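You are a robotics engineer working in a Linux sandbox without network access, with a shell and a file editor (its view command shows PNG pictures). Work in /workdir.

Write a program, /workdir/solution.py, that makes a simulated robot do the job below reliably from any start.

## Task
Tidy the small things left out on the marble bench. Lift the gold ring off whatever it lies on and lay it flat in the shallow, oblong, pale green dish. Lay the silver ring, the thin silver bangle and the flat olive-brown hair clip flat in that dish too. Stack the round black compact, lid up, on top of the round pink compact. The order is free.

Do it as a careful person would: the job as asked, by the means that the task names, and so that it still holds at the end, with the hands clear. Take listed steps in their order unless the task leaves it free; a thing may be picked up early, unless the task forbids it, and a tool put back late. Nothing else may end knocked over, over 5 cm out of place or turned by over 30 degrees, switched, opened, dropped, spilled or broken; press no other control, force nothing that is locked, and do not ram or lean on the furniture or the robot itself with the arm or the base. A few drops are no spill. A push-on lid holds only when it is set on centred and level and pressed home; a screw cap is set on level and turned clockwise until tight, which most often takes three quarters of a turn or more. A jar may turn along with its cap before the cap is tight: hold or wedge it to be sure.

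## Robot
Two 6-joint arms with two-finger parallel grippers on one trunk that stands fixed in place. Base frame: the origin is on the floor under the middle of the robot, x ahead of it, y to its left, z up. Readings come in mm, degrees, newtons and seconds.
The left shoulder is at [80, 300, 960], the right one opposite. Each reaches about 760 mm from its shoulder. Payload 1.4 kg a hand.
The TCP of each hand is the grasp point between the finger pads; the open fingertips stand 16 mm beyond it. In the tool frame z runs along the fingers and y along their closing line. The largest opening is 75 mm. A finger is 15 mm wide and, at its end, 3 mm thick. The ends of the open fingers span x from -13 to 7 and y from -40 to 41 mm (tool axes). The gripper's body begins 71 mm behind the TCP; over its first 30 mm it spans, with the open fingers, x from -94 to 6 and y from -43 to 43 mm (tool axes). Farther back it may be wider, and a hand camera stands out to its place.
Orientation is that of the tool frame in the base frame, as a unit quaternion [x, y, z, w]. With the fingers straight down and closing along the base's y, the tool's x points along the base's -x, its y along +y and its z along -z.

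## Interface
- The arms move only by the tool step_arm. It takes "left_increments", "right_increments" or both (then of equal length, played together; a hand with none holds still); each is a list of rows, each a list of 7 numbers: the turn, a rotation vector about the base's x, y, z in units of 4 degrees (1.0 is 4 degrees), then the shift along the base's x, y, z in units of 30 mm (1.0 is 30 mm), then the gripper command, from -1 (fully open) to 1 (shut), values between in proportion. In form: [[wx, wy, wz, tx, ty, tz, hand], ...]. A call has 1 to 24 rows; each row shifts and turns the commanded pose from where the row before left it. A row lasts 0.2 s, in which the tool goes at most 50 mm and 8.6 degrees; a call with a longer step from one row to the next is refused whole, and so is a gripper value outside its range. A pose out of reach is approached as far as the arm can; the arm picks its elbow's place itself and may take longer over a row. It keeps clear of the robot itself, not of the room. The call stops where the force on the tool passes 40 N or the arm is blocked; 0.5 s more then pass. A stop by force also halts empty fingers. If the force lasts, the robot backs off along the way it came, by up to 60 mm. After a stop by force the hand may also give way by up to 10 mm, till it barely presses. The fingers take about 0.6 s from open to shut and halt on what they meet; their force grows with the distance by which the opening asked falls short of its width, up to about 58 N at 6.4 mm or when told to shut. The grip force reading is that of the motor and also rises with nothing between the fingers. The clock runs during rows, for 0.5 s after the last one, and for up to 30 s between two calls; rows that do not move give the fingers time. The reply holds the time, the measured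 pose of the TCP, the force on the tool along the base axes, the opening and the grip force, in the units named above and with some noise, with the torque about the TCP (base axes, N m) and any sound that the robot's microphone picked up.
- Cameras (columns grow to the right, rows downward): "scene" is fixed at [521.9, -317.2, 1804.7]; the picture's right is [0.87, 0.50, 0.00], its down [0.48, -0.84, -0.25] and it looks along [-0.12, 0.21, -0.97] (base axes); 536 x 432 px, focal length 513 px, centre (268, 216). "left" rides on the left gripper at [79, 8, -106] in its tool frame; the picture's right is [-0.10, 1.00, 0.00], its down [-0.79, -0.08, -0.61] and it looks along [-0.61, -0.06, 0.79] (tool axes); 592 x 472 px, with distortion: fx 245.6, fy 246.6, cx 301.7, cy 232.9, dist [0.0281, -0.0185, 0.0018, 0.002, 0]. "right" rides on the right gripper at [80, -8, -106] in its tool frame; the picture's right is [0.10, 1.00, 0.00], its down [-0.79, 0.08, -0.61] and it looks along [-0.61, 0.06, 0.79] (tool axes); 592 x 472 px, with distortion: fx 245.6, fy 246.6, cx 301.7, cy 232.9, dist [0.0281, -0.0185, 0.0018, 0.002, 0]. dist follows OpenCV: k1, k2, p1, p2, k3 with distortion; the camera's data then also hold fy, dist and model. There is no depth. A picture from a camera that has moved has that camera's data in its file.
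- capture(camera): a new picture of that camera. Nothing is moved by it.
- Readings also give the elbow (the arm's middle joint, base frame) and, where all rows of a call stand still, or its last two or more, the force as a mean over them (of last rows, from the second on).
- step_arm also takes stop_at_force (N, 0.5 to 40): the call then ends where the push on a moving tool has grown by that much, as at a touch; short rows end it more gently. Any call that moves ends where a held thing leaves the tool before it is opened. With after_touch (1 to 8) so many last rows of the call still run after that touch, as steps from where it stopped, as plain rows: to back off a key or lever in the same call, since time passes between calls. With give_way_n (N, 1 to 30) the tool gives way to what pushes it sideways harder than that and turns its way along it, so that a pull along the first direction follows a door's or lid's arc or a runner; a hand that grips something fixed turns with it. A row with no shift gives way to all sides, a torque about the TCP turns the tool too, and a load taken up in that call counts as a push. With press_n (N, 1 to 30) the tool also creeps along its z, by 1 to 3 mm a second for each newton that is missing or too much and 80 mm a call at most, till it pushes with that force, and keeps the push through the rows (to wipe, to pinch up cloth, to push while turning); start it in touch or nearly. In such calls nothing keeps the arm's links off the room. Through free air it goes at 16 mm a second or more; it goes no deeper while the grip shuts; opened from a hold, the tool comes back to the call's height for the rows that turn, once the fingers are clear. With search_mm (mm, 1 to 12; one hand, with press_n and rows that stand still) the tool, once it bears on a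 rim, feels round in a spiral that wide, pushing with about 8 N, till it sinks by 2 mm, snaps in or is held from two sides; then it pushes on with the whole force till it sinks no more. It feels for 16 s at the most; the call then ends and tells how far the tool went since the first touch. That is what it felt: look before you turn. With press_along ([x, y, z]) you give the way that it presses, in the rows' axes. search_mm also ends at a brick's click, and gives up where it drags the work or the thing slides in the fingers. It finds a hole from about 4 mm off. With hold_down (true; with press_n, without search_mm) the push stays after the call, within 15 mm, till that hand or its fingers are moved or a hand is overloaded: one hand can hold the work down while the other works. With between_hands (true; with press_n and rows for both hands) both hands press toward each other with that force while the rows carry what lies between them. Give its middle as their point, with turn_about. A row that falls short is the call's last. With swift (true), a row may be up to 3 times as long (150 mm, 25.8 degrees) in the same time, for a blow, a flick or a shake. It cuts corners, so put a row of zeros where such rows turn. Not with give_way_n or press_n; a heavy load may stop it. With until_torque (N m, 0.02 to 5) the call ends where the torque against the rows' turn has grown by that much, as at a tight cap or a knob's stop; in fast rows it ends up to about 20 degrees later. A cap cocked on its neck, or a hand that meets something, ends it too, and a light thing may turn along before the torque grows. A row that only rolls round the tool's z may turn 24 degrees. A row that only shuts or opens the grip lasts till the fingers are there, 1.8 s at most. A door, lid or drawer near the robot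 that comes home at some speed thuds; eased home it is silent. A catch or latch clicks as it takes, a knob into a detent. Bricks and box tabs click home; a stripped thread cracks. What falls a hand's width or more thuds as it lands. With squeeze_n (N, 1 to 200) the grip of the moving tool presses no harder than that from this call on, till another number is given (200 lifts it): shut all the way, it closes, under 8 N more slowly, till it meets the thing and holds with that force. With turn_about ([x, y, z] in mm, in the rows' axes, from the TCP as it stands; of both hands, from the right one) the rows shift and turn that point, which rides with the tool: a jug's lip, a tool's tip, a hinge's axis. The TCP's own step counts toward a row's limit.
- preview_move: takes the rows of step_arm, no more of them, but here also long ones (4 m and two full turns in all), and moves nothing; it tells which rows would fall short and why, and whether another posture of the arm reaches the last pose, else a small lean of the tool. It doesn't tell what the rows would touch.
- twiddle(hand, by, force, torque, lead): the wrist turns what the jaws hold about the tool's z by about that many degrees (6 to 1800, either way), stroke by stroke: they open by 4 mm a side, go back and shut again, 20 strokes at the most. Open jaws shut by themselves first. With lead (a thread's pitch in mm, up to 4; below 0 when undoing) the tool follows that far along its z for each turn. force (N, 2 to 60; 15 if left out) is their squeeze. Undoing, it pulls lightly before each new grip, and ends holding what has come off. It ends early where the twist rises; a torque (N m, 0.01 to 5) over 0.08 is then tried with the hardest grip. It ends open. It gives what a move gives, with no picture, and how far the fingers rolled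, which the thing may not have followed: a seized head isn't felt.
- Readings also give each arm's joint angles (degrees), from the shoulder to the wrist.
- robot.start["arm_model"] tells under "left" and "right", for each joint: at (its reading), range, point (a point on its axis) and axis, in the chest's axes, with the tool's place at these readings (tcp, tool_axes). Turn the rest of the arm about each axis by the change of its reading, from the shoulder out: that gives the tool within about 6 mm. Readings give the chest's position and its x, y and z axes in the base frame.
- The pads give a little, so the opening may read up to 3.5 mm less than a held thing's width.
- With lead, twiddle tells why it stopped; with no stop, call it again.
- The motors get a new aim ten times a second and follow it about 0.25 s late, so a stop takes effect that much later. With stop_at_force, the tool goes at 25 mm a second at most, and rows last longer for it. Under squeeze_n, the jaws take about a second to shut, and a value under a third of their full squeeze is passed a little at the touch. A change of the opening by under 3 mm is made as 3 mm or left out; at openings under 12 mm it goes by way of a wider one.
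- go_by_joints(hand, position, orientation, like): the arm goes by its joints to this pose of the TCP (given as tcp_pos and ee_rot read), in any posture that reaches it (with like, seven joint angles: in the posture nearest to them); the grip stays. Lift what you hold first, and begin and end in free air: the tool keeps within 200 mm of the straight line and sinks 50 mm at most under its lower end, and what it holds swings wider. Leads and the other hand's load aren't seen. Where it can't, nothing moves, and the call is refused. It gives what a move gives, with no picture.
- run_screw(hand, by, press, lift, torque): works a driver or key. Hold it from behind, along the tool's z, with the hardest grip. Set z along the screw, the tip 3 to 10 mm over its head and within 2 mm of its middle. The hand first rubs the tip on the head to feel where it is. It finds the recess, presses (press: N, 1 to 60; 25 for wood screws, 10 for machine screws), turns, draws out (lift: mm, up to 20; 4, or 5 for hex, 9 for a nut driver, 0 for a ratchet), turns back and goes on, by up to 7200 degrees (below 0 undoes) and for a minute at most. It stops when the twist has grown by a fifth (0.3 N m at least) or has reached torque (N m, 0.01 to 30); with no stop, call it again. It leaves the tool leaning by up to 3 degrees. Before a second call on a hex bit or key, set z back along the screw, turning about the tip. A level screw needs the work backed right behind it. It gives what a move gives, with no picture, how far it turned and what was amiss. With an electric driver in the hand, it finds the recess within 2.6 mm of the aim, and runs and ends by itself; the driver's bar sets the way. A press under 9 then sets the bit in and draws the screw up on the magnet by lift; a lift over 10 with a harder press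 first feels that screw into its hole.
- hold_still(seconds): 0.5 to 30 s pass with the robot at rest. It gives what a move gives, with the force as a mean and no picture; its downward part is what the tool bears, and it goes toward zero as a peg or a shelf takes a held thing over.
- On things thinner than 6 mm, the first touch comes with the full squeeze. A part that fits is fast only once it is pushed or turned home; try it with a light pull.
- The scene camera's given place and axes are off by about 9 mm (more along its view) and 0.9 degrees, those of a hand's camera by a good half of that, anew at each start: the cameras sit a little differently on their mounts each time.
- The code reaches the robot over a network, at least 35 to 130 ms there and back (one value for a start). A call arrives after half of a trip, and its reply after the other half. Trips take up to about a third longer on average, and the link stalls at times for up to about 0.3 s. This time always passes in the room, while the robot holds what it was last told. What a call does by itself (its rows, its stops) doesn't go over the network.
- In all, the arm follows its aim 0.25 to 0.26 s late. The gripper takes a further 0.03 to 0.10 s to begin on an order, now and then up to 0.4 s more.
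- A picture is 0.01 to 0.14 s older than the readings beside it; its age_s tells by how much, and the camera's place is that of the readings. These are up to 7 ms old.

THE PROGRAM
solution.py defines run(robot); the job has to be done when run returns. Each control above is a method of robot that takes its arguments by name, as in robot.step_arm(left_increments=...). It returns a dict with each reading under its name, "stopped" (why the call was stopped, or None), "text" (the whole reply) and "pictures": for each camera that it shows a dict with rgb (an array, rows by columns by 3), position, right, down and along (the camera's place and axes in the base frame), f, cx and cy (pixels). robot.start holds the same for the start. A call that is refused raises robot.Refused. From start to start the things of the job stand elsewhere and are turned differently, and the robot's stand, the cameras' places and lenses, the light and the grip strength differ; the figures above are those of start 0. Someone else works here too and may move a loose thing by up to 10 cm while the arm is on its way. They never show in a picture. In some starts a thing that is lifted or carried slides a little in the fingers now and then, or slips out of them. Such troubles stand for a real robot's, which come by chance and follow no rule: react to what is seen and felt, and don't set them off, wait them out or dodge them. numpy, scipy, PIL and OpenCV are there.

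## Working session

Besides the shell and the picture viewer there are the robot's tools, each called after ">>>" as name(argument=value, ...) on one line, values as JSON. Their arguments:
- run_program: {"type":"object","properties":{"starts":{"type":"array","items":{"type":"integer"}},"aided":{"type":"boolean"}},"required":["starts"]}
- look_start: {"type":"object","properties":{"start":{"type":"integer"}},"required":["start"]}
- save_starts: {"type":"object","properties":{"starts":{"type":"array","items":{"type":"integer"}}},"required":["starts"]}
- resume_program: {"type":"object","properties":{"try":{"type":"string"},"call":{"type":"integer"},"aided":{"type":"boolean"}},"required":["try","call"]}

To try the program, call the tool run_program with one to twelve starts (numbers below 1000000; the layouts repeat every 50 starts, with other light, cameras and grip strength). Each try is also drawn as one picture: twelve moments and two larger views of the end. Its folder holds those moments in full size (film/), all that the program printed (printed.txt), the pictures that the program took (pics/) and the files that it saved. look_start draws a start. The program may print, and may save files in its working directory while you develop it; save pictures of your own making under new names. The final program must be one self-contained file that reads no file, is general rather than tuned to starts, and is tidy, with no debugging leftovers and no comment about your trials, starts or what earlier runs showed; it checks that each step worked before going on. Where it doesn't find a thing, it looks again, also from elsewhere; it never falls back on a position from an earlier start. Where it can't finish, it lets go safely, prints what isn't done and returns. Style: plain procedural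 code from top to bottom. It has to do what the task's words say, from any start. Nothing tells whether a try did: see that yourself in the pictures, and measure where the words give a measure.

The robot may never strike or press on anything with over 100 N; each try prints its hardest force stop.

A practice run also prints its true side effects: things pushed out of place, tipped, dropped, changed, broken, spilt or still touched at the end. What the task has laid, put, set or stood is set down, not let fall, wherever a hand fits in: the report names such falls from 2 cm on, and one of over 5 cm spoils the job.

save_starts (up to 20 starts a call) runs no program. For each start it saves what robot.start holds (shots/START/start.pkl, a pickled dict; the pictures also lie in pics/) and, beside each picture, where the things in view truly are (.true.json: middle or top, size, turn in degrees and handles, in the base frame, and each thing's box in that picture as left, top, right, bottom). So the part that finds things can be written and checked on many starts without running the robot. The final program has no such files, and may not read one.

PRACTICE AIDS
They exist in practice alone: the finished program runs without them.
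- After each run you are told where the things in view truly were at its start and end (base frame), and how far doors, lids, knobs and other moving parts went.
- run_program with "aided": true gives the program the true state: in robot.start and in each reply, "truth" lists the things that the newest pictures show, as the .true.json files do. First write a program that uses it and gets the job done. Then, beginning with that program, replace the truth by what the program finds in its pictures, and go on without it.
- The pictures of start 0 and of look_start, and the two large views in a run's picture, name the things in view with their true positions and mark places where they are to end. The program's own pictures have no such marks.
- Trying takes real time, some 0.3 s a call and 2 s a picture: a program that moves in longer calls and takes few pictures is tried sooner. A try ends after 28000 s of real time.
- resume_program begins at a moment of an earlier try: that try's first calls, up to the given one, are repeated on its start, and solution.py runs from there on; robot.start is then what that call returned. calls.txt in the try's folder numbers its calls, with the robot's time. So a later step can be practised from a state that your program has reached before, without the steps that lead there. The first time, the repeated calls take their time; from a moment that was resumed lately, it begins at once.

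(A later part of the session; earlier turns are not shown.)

```bash
cd /workdir && wc -l dev/core.py solution.py
```

```text
  1685 dev/core.py
  1685 solution.py
  3370 total
```

```bash
cd /workdir && sed -n 1,620p dev/core.py
```

```text
"""Tidy the marble bench: the rings, the bangle and the hair clip go into the green dish,
and the black compact goes onto the pink one.

The scene camera gives a map of the bench top. Each hand picture is matched to the marble's
veins on that map, which tells where the hand really is. All places are in the map's frame.
Lengths are in mm and angles in radians, unless a name or a comment says otherwise.
A thing's pose is the middle of its foot (x, y, z), its yaw, how steeply it rises along x and y,
and its roll, which is a quarter turn for a clip that stands on its edge.
"""
from types import SimpleNamespace

import cv2
import numpy as np
from scipy.spatial.transform import Rotation

BENCH = 850.0           # height of the bench top
CELL = 1.5              # size of a map cell
FULL_OPENING = 75.0
NOMINAL_TIPS = np.array([5.0, 0.0, 16.0])   # the middle between the fingertips, in the tool's frame
CARRY = 34.0            # height over the bench at which things are carried
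TRAVEL = 70.0           # height at which an empty hand travels
DISH_FLOOR = 4.0        # height of the dish's floor
DISH_ROOM = (65.0, 40.0)    # half sizes of the flat part of that floor
UP = np.array([0.0, 0.0, 1.0])
SIDES = {"left": 1, "right": -1}
JOBS = ("bangle", "clip", "silver", "gold", "black")

# half: half length and width; corner: corner radius; tall: height (at each end, for the clip);
# side: corners of its side's profile, as inset and share of the height; wall: thickness, if it is hollow;
# mix: weights of lightness, redness and yellowness that make the thing stand out, by contrast.
COMPACT = dict(half=(35, 35), corner=35, tall=(18, 18), side=((1.3, 0), (0.5, 0.9), (2.8, 1)))
BAND = ((1.2, 0), (0.6, 0.45), (1.9, 1))
THINGS = {
    "dish": dict(label="green dish", half=(75, 50), corner=10, tall=(16, 16), side=((4, 0), (0.7, 0.5), (2, 1)),
                 wall=5, mix=(0, -1, 0), contrast=0.08),
    "pink": dict(COMPACT, label="pink compact", mix=(0, 1, 0), contrast=0.2),
    "black": dict(COMPACT, label="black compact", mix=(-1, 0, 0), contrast=0.5, squeeze=22),
    "clip": dict(label="hair clip", half=(30, 6.2), corner=3, tall=(2.5, 12.5), side=((0.8, 0), (0, 0.3), (2, 1)),
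                 mix=(-0.35, 0, 1), contrast=0.22, squeeze=18),
    "bangle": dict(label="bangle", half=(33, 33), corner=33, tall=(9, 9), side=((-0.6, 0), (0.3, 0.5), (1.3, 1)),
                   wall=2.2, mix=(-1, 0, 0), contrast=0.12, squeeze=14),
    "gold": dict(label="gold ring", half=(11, 11), corner=11, tall=(6, 6), side=BAND,
                 mix=(-0.6, 0, 0.8), contrast=0.22, squeeze=18),
    "silver": dict(label="silver ring", half=(11.5, 11.5), corner=11.5, tall=(7, 7), side=BAND,
                   mix=(-1, 0, 0), contrast=0.22, squeeze=18),
}

# The clip's base, jaw, lever and hinge, each by four sections: place along it, height, half width, thickness.
CLIP_PARTS = (((-29.5, 0, 3, 1.9), (-26.5, 0, 6, 1.9), (26.5, 0, 6, 1.9), (29.5, 0, 3, 1.9)),
              ((-26.6, 0.6, 4.2, 2.6), (14.3, 5.8, 4.2, 2.6)) * 2,
              ((14.3, 5.8, 4.5, 2.6), (28.8, 11.2, 4.5, 2.6)) * 2,
              ((9.7, 0.5, 6, 8), (18.9, 0.5, 6, 8)) * 2)
CLIP_CORNERS = np.array([[(along, side * half, low + up - 4) for along, low, half, thick in part
                          for side in (-1, 1) for up in (0, thick)] for part in CLIP_PARTS])

# How far friction keeps each joint behind its aim, and the turn over which that builds up.
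PLAY = np.radians([0.12, 0.6, 0.3, 0.2, 0.1, 0.1])
PLAY_ONSET = np.radians(0.12)

# Bends of the elbow, and how far it may turn in a row at each without shaking the hand (degrees).
ELBOW_PACE = ((20, 34, 46, 64), (1.0, 1.5, 3.5, 12.0))

# Sections of a finger: distance behind its tip along the tool's z, width, thickness.
FINGER = ((0, 10, 2.5), (13, 18, 5), (27, 28, 8.5), (68, 78, 40))


# ---------------------------------------------------------------- geometry

def turn(vector):
    return Rotation.from_rotvec(vector).as_matrix()


def turn_of(matrix):
    return Rotation.from_matrix(matrix).as_rotvec()


def dot(a, b):
    return (a * b).sum(-1)


def length(vector):
    return np.linalg.norm(vector, axis=-1)


def unit(vector):
    return vector / (length(vector)[..., None] + 1e-9)


def level(angle):
    """The level unit vector with this heading."""
    return np.stack([np.cos(angle), np.sin(angle), np.zeros(np.shape(angle))], -1)


def wrapped(angle):
    return (angle + np.pi) % (2 * np.pi) - np.pi


def tool_axes(heading, lean):
    """Axes of a tool that closes along a level line and leans out along its heading."""
    side = level(heading + np.pi / 2)
    along = level(heading) * np.sin(lean) - UP * np.cos(lean)
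    return np.stack([np.cross(side, along), side, along], -1)


def combinations(*values):
    return np.stack(np.meshgrid(*values, indexing="ij"), -1).reshape(-1, len(values))


def flat_poses(places, yaws):
    return np.c_[places, np.zeros(len(places)) + yaws, np.zeros((len(places), 3))]


def is_flat(pose):
    return length(pose[4:]) < 0.1


def axes_of(poses):
    """A thing's own axes at each pose, leaving its roll aside."""
    return turn(np.cross(poses[..., 4:] * [1, 1, 0], UP)) @ turn(poses[..., 3:4] * UP)


def overhang(name, pose):
    """How far the ends of a leaning thing lie above and below its middle."""
    return THINGS[name]["half"][0] * length(pose[4:6])


def top_of(name, pose):
    return pose[2] + max(THINGS[name]["tall"]) + overhang(name, pose)


def in_frame_of(pose, points):
    """Level coordinates of points along and across a pose."""
    x, y = points[..., 0] - pose[0], points[..., 1] - pose[1]
    c, s = np.cos(pose[3]), np.sin(pose[3])
    return c * x + s * y, c * y - s * x


def outside(name, pose, points):
    """How far points lie outside a thing's outline, seen from above; negative within."""
    thing = THINGS[name]
    u, v = in_frame_of(pose, points)
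    u = np.abs(u) - thing["half"][0] + thing["corner"]
    v = np.abs(v) - thing["half"][1] + thing["corner"]
    return np.hypot(np.maximum(u, 0), np.maximum(v, 0)) + np.minimum(np.maximum(u, v), 0) - thing["corner"]


def gap_to(name, pose, points):
    """Level distance from points to a thing, which for a hollow one is to its wall."""
    gap = outside(name, pose, points)
    wall = THINGS[name].get("wall")
    return gap if wall is None else np.maximum(gap, -gap - wall)


def is_round(name):
    return THINGS[name]["corner"] == THINGS[name]["half"][0]


def outline(name, poses):
    """For each pose: points round a thing's foot, their outward normals, its own up and its height there."""
    thing = THINGS[name]
    (a, b), r = thing["half"], thing["corner"]
    if is_round(name):
        normals = level(np.linspace(0, 2 * np.pi, 20 if r < 20 else 36, endpoint=False))
        points = r * normals
    else:
        points, normals = [], []
        for quarter in range(4):
            out, on = level(quarter * np.pi / 2), level((quarter + 1) * np.pi / 2)
            far, wide = (a, b) if quarter % 2 == 0 else (b, a)
            count = max(2, round(10 * wide / a))
            for share in (2 * np.arange(count) + 1) / count - 1:
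                points.append(out * far + on * share * (wide - r))
                normals.append(out)
            points.append(out * (far - r) + on * (wide - r) + unit(out + on) * r)
            normals.append(unit(out + on))
        points, normals = np.array(points), np.array(normals)
    tall, on_edge = np.interp(points[:, 0], (-a, a), thing["tall"]), poses[:, 6:] != 0
    points = np.where(on_edge[..., None], points * np.c_[np.ones(len(tall)), tall / (2 * b) + 0.08, 0 * tall], points)
    spin = axes_of(poses).transpose(0, 2, 1)
    return poses[:, None, :3] + points @ spin, normals @ spin, spin[:, 2:], np.where(on_edge, 2 * b, tall)


def finger_section(back, opening, side):
    """Corners of a finger's section, in the tool's axes from the middle between the tips."""
    wide, thick = (np.interp(back, *np.array(FINGER).T[[0, k]]) for k in (1, 2))
    return [(x, side * (opening / 2 + y), -back) for x in (0, -wide) for y in (0, thick)]


# ---------------------------------------------------------------- the arms

def describe_arm(start, hand):
    model, chest = start["arm_model"][hand], np.array(start["chest position"])
    point, roll = np.array(model["point"]) + chest, np.array(model["axis"][6])
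    wrist = point[6] + roll * dot(point[5] - point[6], roll)
    tcp, axes = np.array(model["tcp"]) + chest, np.array(model["tool_axes"]).T
    read_tcp, read_axes = read_pose(start, hand)
    camera = view_of(start["pictures"][hand])
    arm = SimpleNamespace(
        name=hand, base=np.array([*point[0, :2], point[1, 2]]), offset=length(point[1, :2] - point[0, :2]),
        upper=length(point[3] - point[1]), fore=length(point[4] - point[3]), neck=length(wrist - point[4]),
        wrist=(wrist - tcp) @ axes, camera_place=(camera.place - read_tcp) @ read_axes,
        camera_axes=read_axes.T @ camera.axes, aim=read_tcp, lead=np.zeros(6), opening=FULL_OPENING,
        sightings=[], open_views=[], errors=np.zeros(len(ERROR_SIZES)), parked=False, calibrated=False)
    arm.tips = NOMINAL_TIPS - arm.camera_place
    arm.flex_limit = posture(arm, tcp, axes).angles[3] + np.radians(model["range"][4][1] - model["at"][4])
    return arm


def read_pose(readings, hand):
    return np.array(readings[hand + "_tcp_pos"]), Rotation.from_quat(readings[hand + "_ee_rot"]).as_matrix()


def posture(arm, tcp, axes):
    """The joints' angles, axes and places and the reach to spare, for poses of the tool."""
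    wrist, along = tcp + axes @ arm.wrist, axes[..., 2]
    out = unit((wrist - arm.base) * [1, 1, 0])
    side = np.cross(UP, out)
    neck = unit(along - side * dot(along, side)[..., None])
    shoulder, knuckle, across = arm.base + out * arm.offset, wrist - neck * arm.neck, np.cross(neck, side)
    spare = arm.upper + arm.fore - length(knuckle - shoulder)
    span = arm.upper + arm.fore - np.maximum(spare, 6)
    bend = np.arccos(np.clip((span ** 2 - arm.upper ** 2 - arm.fore ** 2) / (2 * arm.upper * arm.fore), -1, 1))
    rise = (np.arctan2((knuckle - shoulder)[..., 2], dot(knuckle - shoulder, out))
            + np.arctan2(arm.fore * np.sin(bend), arm.upper + arm.fore * np.cos(bend)))
    elbow = shoulder + arm.upper * (out * np.cos(rise)[..., None] + UP * np.sin(rise)[..., None])
    angles = [np.arctan2(out[..., 1], out[..., 0]), rise, bend,
              rise - bend - np.arctan2(neck[..., 2], dot(neck, out)), np.arcsin(dot(along, side)),
              np.arctan2(dot(axes[..., 1], across), -dot(axes[..., 0], across))]
    return SimpleNamespace(
        angles=np.stack(angles, -1), spare=spare, out=out,
        joints=[(UP + 0 * out, arm.base), (side, shoulder), (side, elbow), (side, knuckle),
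                (across, wrist), (along, wrist)],
        levers=[dot(wrist - shoulder, out) / 400, dot(wrist - elbow, out) / 250])


def poses_at(arm, angles):
    """The tool's places and axes at rows of joint angles."""
    swing, rise, bend, flex, yaw, roll = angles.T[..., None]
    out = level(swing[:, 0])
    side = np.cross(UP, out)
    upper, fore, neck = (out * np.cos(slope) + UP * np.sin(slope) for slope in (rise, rise - bend, rise - bend - flex))
    wrist = arm.base + arm.offset * out + arm.upper * upper + arm.fore * fore + arm.neck * neck
    along, across = neck * np.cos(yaw) + side * np.sin(yaw), np.cross(neck, side)
    closing = np.cross(across, along) * np.cos(roll) + across * np.sin(roll)
    axes = np.stack([np.cross(closing, along), closing, along], -1)
    return wrist - axes @ arm.wrist, axes


def strain(arm, tcp, axes):
    """A cost for poses near the end of the arm's reach; infinite beyond it."""
    pose = posture(arm, tcp, axes)
    usable = (pose.spare > 8) & (pose.angles[..., 3] < arm.flex_limit - 0.05) & (np.abs(pose.angles[..., 5]) < 1.9)
    return np.where(usable, np.interp(pose.spare, (8, 13, 20, 30, 50), (24, 13, 6, 2, 0)), np.inf)


# Expected sizes of what sets the true hand apart from its readings: six joint offsets, two sags,
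# the camera mount's shift and turn, and the map's shift, turn and scale.
ERROR_SIZES = np.array([0.035] * 6 + [0.012] * 2 + [6.0] * 3 + [0.01] * 3 + [20.0, 20.0, 0.017, 0.013])


def error_effects(arm, tcp, axes):
    """The shift and turn of the hand camera for a unit of each of those errors."""
    camera, pose = tcp + axes @ arm.camera_place, posture(arm, tcp, axes)
    none, from_middle = 0 * camera, camera - [500, 0, BENCH]
    effects = [(np.cross(axis, camera - point), axis) for axis, point in pose.joints]
    effects += [tuple(part * lever[..., None] for part in effects[k + 1]) for k, lever in enumerate(pose.levers)]
    effects += [(axes[..., k], none) for k in range(3)] + [(none, axes[..., k]) for k in range(3)]
    effects += [(none + [1, 0, 0], none), (none + [0, 1, 0], none),
                (np.cross(UP, from_middle), none + UP), (from_middle, none)]
    return np.stack([np.concatenate(effect, -1) for effect in effects], -1)


def spread(shift, degrees):
    return np.diag([shift ** 2] * 3 + [np.radians(degrees) ** 2] * 3)


def fit_errors(arm, tcp, axes):
    """Fit the arm's errors to its sightings, trusting those near this pose most; give the covariance."""
    normal, weighted = np.diag(ERROR_SIZES ** -2.0), np.zeros(len(ERROR_SIZES))
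    for seen in arm.sightings:
        away = length(seen.tcp - tcp) / 100 + length(turn_of(seen.axes @ axes.T)) / 0.5
        weight = seen.effects.T @ np.linalg.inv(seen.covariance + spread(0.3 + away, 0.1 + 0.2 * away))
        normal, weighted = normal + weight @ seen.effects, weighted + weight @ seen.error
    covariance = np.linalg.inv(normal)
    arm.errors = covariance @ weighted
    return covariance


def as_true(arm, tcp, axes):
    """Where the middle between the fingertips really is, and the true axes, at these readings."""
    error = error_effects(arm, tcp, axes) @ arm.errors
    true_axes = turn(error[..., 3:]) @ axes
    return tcp + axes @ arm.camera_place + error[..., :3] + true_axes @ arm.tips * (1 + arm.errors[-1]), true_axes


def as_read(arm, tips, true_axes):
    """The readings at which the fingertips really have this pose."""
    tcp, axes = tips - true_axes @ (arm.camera_place + arm.tips), true_axes
    for _ in range(3):
        got, got_axes = as_true(arm, tcp, axes)
        tcp, axes = tcp + tips - got, true_axes @ np.swapaxes(got_axes, -1, -2) @ axes
    return tcp, axes


# ---------------------------------------------------------------- pictures

def blur(image, sigma):
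    return cv2.GaussianBlur(image, (0, 0), sigma, borderType=cv2.BORDER_REPLICATE)


def disc(radius):
    return cv2.getStructuringElement(cv2.MORPH_ELLIPSE, (2 * radius + 1, 2 * radius + 1))


def view_of(picture):
    """A picture as lightness, redness and yellowness (all logarithmic), with its camera."""
    u, _, v = np.linalg.svd(np.array([picture["right"], picture["down"], picture["along"]], float).T)
    rgb = np.asarray(picture["rgb"], np.float32)
< truncated lines 319-355 >
... project(view, points)
    tones = sample(view.tones, pixels)[sample(view.free, pixels) > 0.99]
    tones = tones[np.hypot(tones[:, 1] - 0.03, tones[:, 2] - 0.07) < 0.22]
    if len(tones) < 30:
        tones = view.tones[view.free > 0][::23]
    view.tones = view.tones - np.median(tones[tones[:, 0] > np.percentile(tones[:, 0], 80) - 0.3], 0)


def colours(tones):
    light, red, yellow = np.moveaxis(tones, -1, 0)
    return dict(
        marble=(np.abs(red) < 0.08) & (yellow > -0.09) & (yellow < 0.17) & (light > -0.65),
        shade=(np.abs(red) < 0.12) & (yellow > -0.09) & (yellow < 0.17) & (light > -1.05),
        dish=(red < -0.08) & (red > -0.4) & (yellow < 0.03) & (light > -1.4),
        pink=(red > 0.12) & (yellow < 0.2) & (light > -1.4),
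        black=(light < -0.5) & (red > -0.2) & (red < 0.3) & (yellow < 0.1),
        clip=(yellow > 0.15) & (red > -0.2) & (red < 0.24) & (light < 0.05),
        gold=(yellow > 0.1) & (red > -0.2),
        silver=(red < 0.12) & (red > -0.33) & (yellow < 0.12) & (yellow > -0.2) & (light > -1.8))


def mask_gripper(view, arm, opening):
    hidden = np.zeros(view.grey.shape, np.uint8)
    for side in (-1, 1):
        for near, far in zip(FINGER, FINGER[1:]):
            corners = finger_section(near[0], opening, side) + finger_section(far[0], opening, side)
            pixels = pixels_of(view, (arm.tips + corners) @ arm.camera_axes)
            cv2.fillConvexPoly(hidden, cv2.convexHull(pixels.round().astype(np.int32)), 1)
    hidden[int(pixels[:, 1].min() + 0.4 * np.ptp(pixels[:, 1])):] = 1
    view.free = 1 - cv2.dilate(hidden, disc(3 if arm.calibrated else 20)).astype(np.float32)


def measure_fingertips(arm, views, opening):
    """The vector from the camera to the middle between the open fingertips, or None.
    The brightest of several pictures is taken at each pixel, so the fingers stand out.
    A dark shape that does not end in a narrow point is not taken for a finger."""
    view, nominal = views[0], NOMINAL_TIPS - arm.camera_place
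    grey = np.max([blur(v.grey, 0.6) / np.percentile(v.grey[:260], 75) for v in views], 0)
    matrix = np.array([[view.focal[0], 0, view.centre[0]], [0, view.focal[1], view.centre[1]], [0, 0, 1]])
    rows, targets = [], []
    for side in (-1, 1):
        offset = np.array([0, side * (opening / 2 + 1), 0])
        left, top = (pixels_of(view, (nominal + offset) @ arm.camera_axes) - [50, 55]).astype(int)
        box = cv2.resize(grey[top:top + 120, left:left + 100], None, fx=4, fy=4, interpolation=cv2.INTER_CUBIC)
        dark = box < (np.percentile(box, 4) + np.median(box[:160])) / 2
        _, labels = cv2.connectedComponents(cv2.morphologyEx(dark.astype(np.uint8), cv2.MORPH_OPEN, disc(3)))
        finger = labels == 1 + np.bincount(labels[-1], minlength=2)[1:].argmax()
        ys, xs = np.nonzero(finger)
        if len(ys) < 500 or ys.min() < 20:
            return None
        x, y = int(xs[ys < ys.min() + 6].mean()), ys.min()
        around = box[y - 16:y + 50, max(x - 24, 0):x + 24]
        edge = (np.percentile(around, 8) + np.median(around[:10])) / 2
        ys, xs = np.nonzero((cv2.dilate(finger.astype(np.uint8), disc(5)) > 0) & (box < edge))
        y = np.sort(ys)[8]
        if not 4 < np.count_nonzero((ys >= y + 8) & (ys < y + 12)) / 16 < 10:
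            return None
        tip = np.array([left, top]) + (np.array([xs[ys < y + 10].mean(), y]) + 0.5) / 4 - 0.5
        ray = arm.camera_axes @ unit(np.append(cv2.undistortPoints(tip[None, None], matrix, view.lens), 1))
        rows.append(np.eye(3) - np.outer(ray, ray))
        targets.append(-rows[-1] @ offset)
    rows, targets = np.vstack(rows), np.concatenate(targets)
    tips = np.linalg.lstsq(rows, targets, rcond=None)[0]
    return tips if length(rows @ tips - targets) < 1.3 and length(tips - nominal) < 25 else None


# ---------------------------------------------------------------- the map, and matching to it

def make_map(view):
    """The scene picture laid onto the bench top, with the bare marble and the bench's front edge."""
    xs, ys = np.arange(220, 950, CELL), np.arange(-620, 620, CELL)
    points = combinations(xs, ys, [BENCH]).reshape(len(xs), len(ys), 3)
    balance(view, points[(points[..., 0] > 480) & (np.abs(points[..., 1]) < 400)][::5])
    pixels = project(view, points)
    shown = cv2.erode((sample(view.free, pixels) > 0.99).astype(np.uint8), disc(2)) > 0
    tones = sample(view.tones, pixels)
    smooth = blur(tones, 1.2)
    marble = (shown & colours(smooth)["marble"] & (smooth[..., 0] > -0.45)).astype(np.uint8)
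    _, labels, sizes, _ = cv2.connectedComponentsWithStats(cv2.morphologyEx(marble, cv2.MORPH_OPEN, disc(4)))
    marble = labels == 1 + sizes[1:, 4].argmax()
    first = marble.argmax(0)
    columns = np.nonzero((first > 6) & shown[np.maximum(first - 6, 0), np.arange(len(ys))])[0]
    edge = [0.0, np.median(xs[first[columns]])]
    for band in (20, 8, 4):
        near = columns[np.abs(xs[first[columns]] - np.polyval(edge, ys[columns])) < band]
        edge = np.polyfit(ys[near], xs[first[near]], 1)
    inward = points[..., 0] - np.polyval(edge, points[..., 1])
    return SimpleNamespace(
        points=points, light=tones[..., 0].copy(), edge=edge, occupied=shown & ~marble & (inward > 8),
        bare=cv2.erode((marble & (inward > 0)).astype(np.uint8), disc(3)).astype(np.float32))


def from_edge(chart, points):
    return points[..., 0] - np.polyval(chart.edge, points[..., 1])


def on_map(chart, layer, points):
    cells = ((points[..., :2] - chart.points[0, 0, :2]) / CELL)[..., ::-1]
    return sample(layer, np.clip(cells, 0, np.array(layer.shape[::-1]) - 1)).astype(float)


def map_window(chart, view, stride):
    """The part of the map that a hand camera sees well."""
    reach = np.clip(2.2 * (view.place[2] - BENCH) + 50, 170, 360)
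    middle = view.place[:2] + unit(view.axes[:2, 2]) * reach * 0.45 - chart.points[0, 0, :2]
    low = np.clip((middle - reach) / CELL, 0, np.array(chart.bare.shape) - 30).astype(int)
    high = np.maximum((middle + reach) / CELL, low + 30).astype(int)
    part = slice(low[0], high[0], stride), slice(low[1], high[1], stride)
    return chart.points[part], blur(chart.light, 0.45 * stride - 0.35)[part], chart.bare[part]


def veins(light, mask, fine, coarse):
    """Band-passed lightness within a mask."""
    sharp, broad = (blur(light * mask, sigma) / (blur(mask, sigma) + 1e-4) for sigma in (fine, coarse))
    return np.clip(sharp - broad, -0.1, 0.1) * mask


def laid_on_map(view, place, axes, points):
    """A hand picture's lightness, its bare marble and the length of its pixels, at map points."""
    offsets = points - place
    pixels = pixels_of(view, offsets @ axes)
    coarseness = dot(offsets, offsets) / max(place[2] - BENCH, 10) / view.focal[0]
    return sample(view.light, pixels), (sample(view.bare, pixels) > 0.99).astype(np.float32), coarseness


def rough_matches(chart, view):
    """The likeliest camera poses, from a coarse search round the view's own pose."""
    points, light, bare = map_window(chart, view, 3)
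    size, margin = 3 * CELL, 13
    pattern = cv2.copyMakeBorder(veins(light, bare, 3.5 / size, 14 / size), *[margin] * 4, cv2.BORDER_CONSTANT)
    ray = unit(view.axes[:, 2] * [1, 1, 0]) * 0.9 - UP
    aim = view.place + ray * (view.place[2] - BENCH)
    angles, matches = np.radians([-6, -3, 0, 3, 6]), []
    for *spin, higher in combinations(angles, angles, angles, [-14, 0, 14]):
        turned = turn(spin) @ ray
        place, axes = aim + turned * (view.place[2] + higher - BENCH) / turned[2], turn(spin) @ view.axes
        seen, mask, coarseness = laid_on_map(view, place, axes, points)
        mask = mask * (coarseness < 7)
        seen = veins(seen, mask, 3.5 / size, 14 / size)
        energy = (cv2.matchTemplate(pattern ** 2, mask, cv2.TM_CCORR) + 0.02) * ((seen ** 2).sum() + 0.02)
        fit = cv2.matchTemplate(pattern, seen, cv2.TM_CCORR) / np.sqrt(energy)
        shift = (np.array(np.unravel_index(fit.argmax(), fit.shape)) - margin) * size
        matches.append((fit.max(), place + [*shift, 0], axes))
    return [match[1:] for match in sorted(matches, key=lambda match: -match[0])[:3]]


def fine_match(chart, view, place, axes, prior):
    """Move the camera till its picture's veins lie on the map's: correlation, pose and information."""
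    for stride, fine, coarse in ((3, 5.0, 20), (2, 3.0, 12), (1, 1.7, 8)):
        points, light, bare = map_window(chart, view, stride)
        size = stride * CELL
        for _ in range(6):
            seen, mask, coarseness = laid_on_map(view, place, axes, points)
            mask = mask * bare * (coarseness < 5 * fine)
            inner = cv2.erode(mask, disc(1)) > 0
            if inner.sum() * size ** 2 < 1500:
                return 0.0, place, axes, None
            weight = 1 / (1 + (coarseness[inner] / (1.5 * fine)) ** 2)
            a, b = veins(seen, mask, 1.15 * fine / size, coarse / size), veins(light, mask, fine / size, coarse / size)
            a, b = (v / np.float32(np.sqrt(np.average(v[inner] ** 2, weights=weight)) + 1e-6) for v in (a, b))
            gx, gy = (slope[inner] for slope in np.gradient((a + b) / 2, size))
            offsets = points[inner] - place
            normal = np.stack([gx, gy, -(gx * offsets[:, 0] + gy * offsets[:, 1]) / offsets[:, 2]], 1)
            slopes = np.hstack([normal, np.cross(offsets, normal)])
            misfit = (blur((a - b) ** 2 * mask, 2 * fine / size) / (blur(mask, 2 * fine / size) + 1e-4))[inner]
            noise = np.median(misfit) + 1e-3
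            trust = weight / (1 + misfit / (3 * noise)) ** 2 * size ** 2 / (8 * np.pi * fine ** 2 * noise)
            information = slopes.T * trust @ slopes
            moved = np.concatenate([place - view.place, turn_of(axes @ view.axes.T)])
            step = 1.3 * np.linalg.solve(information + prior, slopes.T * trust @ (a - b)[inner] - prior @ moved)
            place, axes = place + step[:3], turn(step[3:]) @ axes
            if length(step[:3]) + 100 * length(step[3:]) < 0.06 * fine:
                break
    return np.average((a * b)[inner], weights=weight), place, axes, information


def look(world, arm):
    """Take a hand picture and match it to the map, which also sharpens the fit of the arm's errors."""
    world.read.update(world.robot.hold_still(seconds=0.5))
    view = view_of(world.robot.capture(camera=arm.name)["pictures"][arm.name])
    view.close = True
    read_place, read_axes = view.place, view.axes
    axes = read_axes @ arm.camera_axes.T
    tcp = read_place - axes @ arm.camera_place
    effects = error_effects(arm, tcp, axes)
    doubt = effects @ fit_errors(arm, tcp, axes) @ effects.T + spread(1.5, 0.4)
    expected = effects @ arm.errors
    view.place, view.axes = read_place + expected[:3], turn(expected[3:]) @ read_axes
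    mask_gripper(view, arm, world.read[arm.name + "_gripper_width"])
    points, _, bare = map_window(world.chart, view, 3)
    balance(view, points[bare > 0])
    view.light = blur(view.tones[..., 0], 0.7)
    marble = colours(np.dstack([view.light, blur(view.tones[..., 1:], 1.5)]))["marble"].astype(np.uint8)
    view.bare = cv2.erode(cv2.morphologyEx(marble, cv2.MORPH_CLOSE, disc(1)), disc(4)) * view.free

    def match(starts):
        return max((fine_match(world.chart, view, *start, np.linalg.inv(doubt)) for start in starts),
                   key=lambda result: result[0])

    fit, place, true_axes, information = match([(view.place, view.axes)]) if arm.sightings else (0, 0, 0, 0)
    if fit < 0.55 and view.place[2] > BENCH + 110:
        fit, place, true_axes, information = match(rough_matches(world.chart, view))
    if fit >= 0.55:
        error = np.concatenate([place - read_place, turn_of(true_axes @ read_axes.T)])
        if (error - expected) @ np.linalg.solve(doubt, error - expected) < 30:
            covariance = np.linalg.inv(information + np.linalg.inv(spread(50, 10)))
            arm.sightings.append(SimpleNamespace(tcp=tcp, axes=axes, effects=effects, error=error,
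                                                 covariance=covariance))
            fit_errors(arm, tcp, axes)
            error = effects @ arm.errors
            view.place, view.axes = read_place + error[:3], turn(error[3:]) @ read_axes
    return view


# ---------------------------------------------------------------- finding things

def laid_before(world, name):
    """The things that this one may rest on: those that have not been moved since it was."""
    return [other for other in world.at if other != name and world.moved[other] <= world.moved[name]]


def surface(world, name, points):
    """Height of what a thing would meet at these points: the bench, or another thing that lies flat on it."""
    height = np.full(points.shape[:-1], BENCH)
    for other in laid_before(world, name) if name in JOBS else ():
        pose = world.at[other]
        if is_flat(pose) and pose[2] < BENCH + 6:
            if other == "dish":
                height = np.where(outside(other, pose, points) < 0, np.maximum(height, BENCH + DISH_FLOOR), height)
            if not is_ring(other):
                top = pose[2] + np.mean(THINGS[other]["tall"])
                height = np.where(gap_to(other, pose, points) < 0.3, np.maximum(height, top), height)
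    return height


def settle(world, name, poses):
    """These level poses, each raised and tilted as the thing would come to rest there: with its middle lowest."""
    foot, normals, _, _ = outline(name, poses)
    foot = foot - 2.8 * normals
    within = [foot[:, ::3] * size + poses[:, None, :3] * (1 - size) for size in (0, 0.3, 0.6) if name == "black"]
    foot = np.hstack([foot, (foot + np.roll(foot, 1, 1)) / 2, *within])
    heights, offsets = surface(world, name, foot), (foot - poses[:, None, :3])[..., :2].astype(np.float32)
    poses = np.c_[poses[:, :2], heights.max(1), poses[:, 3:]]
    uneven = np.nonzero(np.ptp(heights, axis=1) > 0)[0]
    steep, uphill = combinations(np.arange(0, 0.75, 0.05), np.radians(np.arange(0, 360, 15))).T
    rises = (steep * level(uphill).T[:2]).astype(np.float32)
    for part in np.array_split(uneven, 1 + len(uneven) // 300):
        middles = (heights[part, :, None].astype(np.float32) - offsets[part] @ rises).max(1)
        poses[part, 2], poses[part, 4:6] = middles.min(1), rises.T[(middles + steep).argmin(1)]
    return poses


def is_ring(name):
    return name in ("gold", "silver")


def silhouette(view, name, poses):
    """The points of a thing that make its outline in a view, followed by what outline() gives."""
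    foot, normals, up, tall = outline(name, poses)
    inset, share = np.array(THINGS[name]["side"], float).T
    to_camera = view.place - foot
    outmost = (inset * dot(up, to_camera)[..., None] + share * (tall * dot(normals, to_camera))[..., None]).argmin(-1)
    return foot - normals * inset[outmost, None] + up * (tall * share[outmost])[..., None], foot, normals, up, tall


def without(view, name, pose):
```

```bash
cd /workdir && sed -n 315,362p dev/core.py && grep -n "balance(" dev/core.py && cat dev/rg.py && cat dev/lib.py
```

```text
def view_of(picture):
    """A picture as lightness, redness and yellowness (all logarithmic), with its camera."""
    u, _, v = np.linalg.svd(np.array([picture["right"], picture["down"], picture["along"]], float).T)
    rgb = np.asarray(picture["rgb"], np.float32)
    red, green, blue = cv2.split(np.log(blur(rgb, 0.6) + 4))
    return SimpleNamespace(
        grey=rgb.mean(2), tones=np.dstack([(red + green + blue) / 3, red - green, (red + green) / 2 - blue]),
        free=np.ones(rgb.shape[:2], np.float32), place=np.array(picture["position"], float), axes=u @ v,
        focal=np.array([picture["f"], picture.get("fy", picture["f"])], float),
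        centre=np.array([picture["cx"], picture["cy"]]) - 0.5,
        lens=np.array(picture.get("dist", np.zeros(5)), float), close=False)


def pixels_of(view, local):
    """Pixels of points that are given in the camera's own axes."""
    depth = np.maximum(local[..., 2], 1e-3)
    x, y = np.clip(local[..., 0] / depth, -2, 2), np.clip(local[..., 1] / depth, -2, 2)
    k1, k2, p1, p2 = view.lens[:4]
    r2 = np.minimum(x * x + y * y, 3)
    gain = 1 + r2 * (k1 + r2 * k2)
    pixels = np.stack([x * gain + 2 * p1 * x * y + p2 * (r2 + 2 * x * x),
                       y * gain + 2 * p2 * x * y + p1 * (r2 + 2 * y * y)], -1) * view.focal + view.centre
    return np.where(local[..., 2:] > 1, pixels, -1000.0)


def project(view, points):
    return pixels_of(view, (points - view.place) @ view.axes)


def sample(image, pixels):
    """The image's values at any array of pixels; zero outside it."""
    count = pixels.size // 2
    rows = np.zeros((count // 512 + 1, 512, 2), np.float32)
    rows.reshape(-1, 2)[:count] = pixels.reshape(-1, 2)
    values = cv2.remap(image, rows, None, cv2.INTER_LINEAR)
    return values.reshape(-1, *image.shape[2:])[:count].reshape(*pixels.shape[:-1], *image.shape[2:])


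def balance(view, points):
    """Make the view's tones relative to the marble, which most of these points lie on."""
    pixels = project(view, points)
    tones = sample(view.tones, pixels)[sample(view.free, pixels) > 0.99]
    tones = tones[np.hypot(tones[:, 1] - 0.03, tones[:, 2] - 0.07) < 0.22]
    if len(tones) < 30:
        tones = view.tones[view.free > 0][::23]
    view.tones = view.tones - np.median(tones[tones[:, 0] > np.percentile(tones[:, 0], 80) - 0.3], 0)


353:def balance(view, points):
427:    balance(view, points[(points[..., 0] > 480) & (np.abs(points[..., 1]) < 400)][::5])
545:    balance(view, points[bare > 0])
1139:        balance(view, world.chart.points[world.chart.bare > 0][::9])
# raw marble colour per camera and start, and what balance() takes for it
from lib import *; import os
seen={}
for p in sorted(glob.glob('/workdir/runs/0[123]*_start*/views.pkl')):
    run=p.split('/')[-2]; st=int(run.split('start')[1])
    if st in seen or int(run[:3])<14: continue
    D=load(run)
    if not D['views'] or D['views'][0]['close']: continue
    try: ch=make_map(mk({**D['views'][0],'free':np.ones_like(D['views'][0]['free'])}))
    except Exception as e: print(run,'map failed'); continue
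    row={}
    for d in D['views']:
        if d['tag'] in row: continue
        v=mk(d); pts=ch.points[ch.bare>0][::9] if not d['close'] else (lambda P,_,b:P[b>0])(*map_window(ch,v,3))
        px=project(v,pts); t=sample(v.tones,px)[sample(v.free,px)>0.99]; m=np.median(t,0)
        gate=np.hypot(t[:,1]-0.03,t[:,2]-0.07)<0.22
        row[d['tag']]=(m[1],m[2],gate.mean())
    seen[st]=row
pickle.dump(seen,open('/tmp/rg.pkl','wb'))
A=[(st,c,*x) for st,r in seen.items() for c,x in r.items()]
X=np.array([a[2:] for a in A]); print(len(seen),'starts; red',np.percentile(X[:,0],[0,2,50,98,100]).round(2),'yellow',np.percentile(X[:,1],[0,2,50,98,100]).round(2),'sd',X.std(0).round(3))
for a in sorted(A,key=lambda a:a[4])[:10]: print(a[0],a[1],np.round(a[2:],2))
import sys,json,glob; sys.path.insert(0,'/workdir/dev')
from vw import *
import core
def mk(d):
    v=view_of(dict(rgb=d['rgb'],right=d['axes'][:,0],down=d['axes'][:,1],along=d['axes'][:,2],position=d['place'],f=d['focal'][0],fy=d['focal'][1],cx=d['centre'][0]+.5,cy=d['centre'][1]+.5,dist=d['lens']))
    v.close=d['close']; v.free=d['free'].astype(np.float32); return v
def prep(ch,d):
    view=mk(d)
    if not view.close:
        balance(view, ch.points[ch.bare > 0][::9]); return view
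    points,_,bare=map_window(ch,view,3); balance(view,points[bare>0])
    view.light = blur(view.tones[..., 0], 0.7)
    marble = colours(np.dstack([view.light, blur(view.tones[..., 1:], 1.5)]))["marble"].astype(np.uint8)
    view.bare = cv2.erode(cv2.morphologyEx(marble, cv2.MORPH_CLOSE, disc(1)), disc(4)) * view.free
    return view
def jsons(run): return [json.load(open(f)) for f in sorted(glob.glob(f'/workdir/runs/{run}/pics/*.json')) if 'true' not in f and '/000_' not in f]
def crop(d,pose,name,half,s=4,line=False):
    v=SimpleNamespace(**d); c=project(v,np.array(pose[:3])+[0,0,3]); M=np.array([[s,0,half*s-c[0]*s],[0,s,half*s-c[1]*s]],float)
    im=cv2.warpAffine(d['rgb'][:,:,::-1].copy(),M,(int(2*half*s),int(2*half*s)),flags=cv2.INTER_CUBIC)
    if line:
        for q in project(v,silhouette(v,name,np.array(pose)[None])[0][0]): cv2.circle(im,tuple((M@[*q,1]).round().astype(int).tolist()),1,(0,0,255),-1)
    return im
def world_of(ch,at): 
    return SimpleNamespace(chart=ch,at=dict(at),mistaken=[],beyond_reach=[],last_seen={},confirmed=set(),dish_sights=[],awry=set(),moved=dict.fromkeys(THINGS,0.0))
def dataset(pat='*',close=None):
    for f in sorted(glob.glob(f'/workdir/v/ds/{pat}.pkl')):
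        P=pickle.load(open(f,'rb')); ch=make_map(mk({**P['scene'],'free':np.ones_like(P['scene']['free'])}))
        first={}
        for d in P['views']: d['true']={k:np.r_[p,0,0,0][:7] for k,p in d['true'].items()}
        for d in P['views']: first={**d['true'],**first}
        mark_clutter(world_of(ch,first))
        for d in P['views']:
            if close is None or d['close']==close: yield world_of(ch,d['true']),d
def thumb(d,p,n,top,bot,size=180):
    half=max(12,1.5*THINGS[n]['half'][0]*d['focal'][0]/length(d['place']-p[:3])+4)
    im=cv2.resize(crop(d,p,n,half,size/2/half,False),(size,size))
    cv2.putText(im,top,(2,12),0,.42,(0,255,255)); cv2.putText(im,bot,(2,size-6),0,.45,(0,255,255)); return im
def sheet(ims,N=40,cols=10,path='/workdir/v/a.png'):
    if len(ims)>N: ims=[ims[i] for i in np.linspace(0,len(ims)-1,N).astype(int)]
    if ims: cv2.imwrite(path,mont(ims,min(cols,len(ims))))
```

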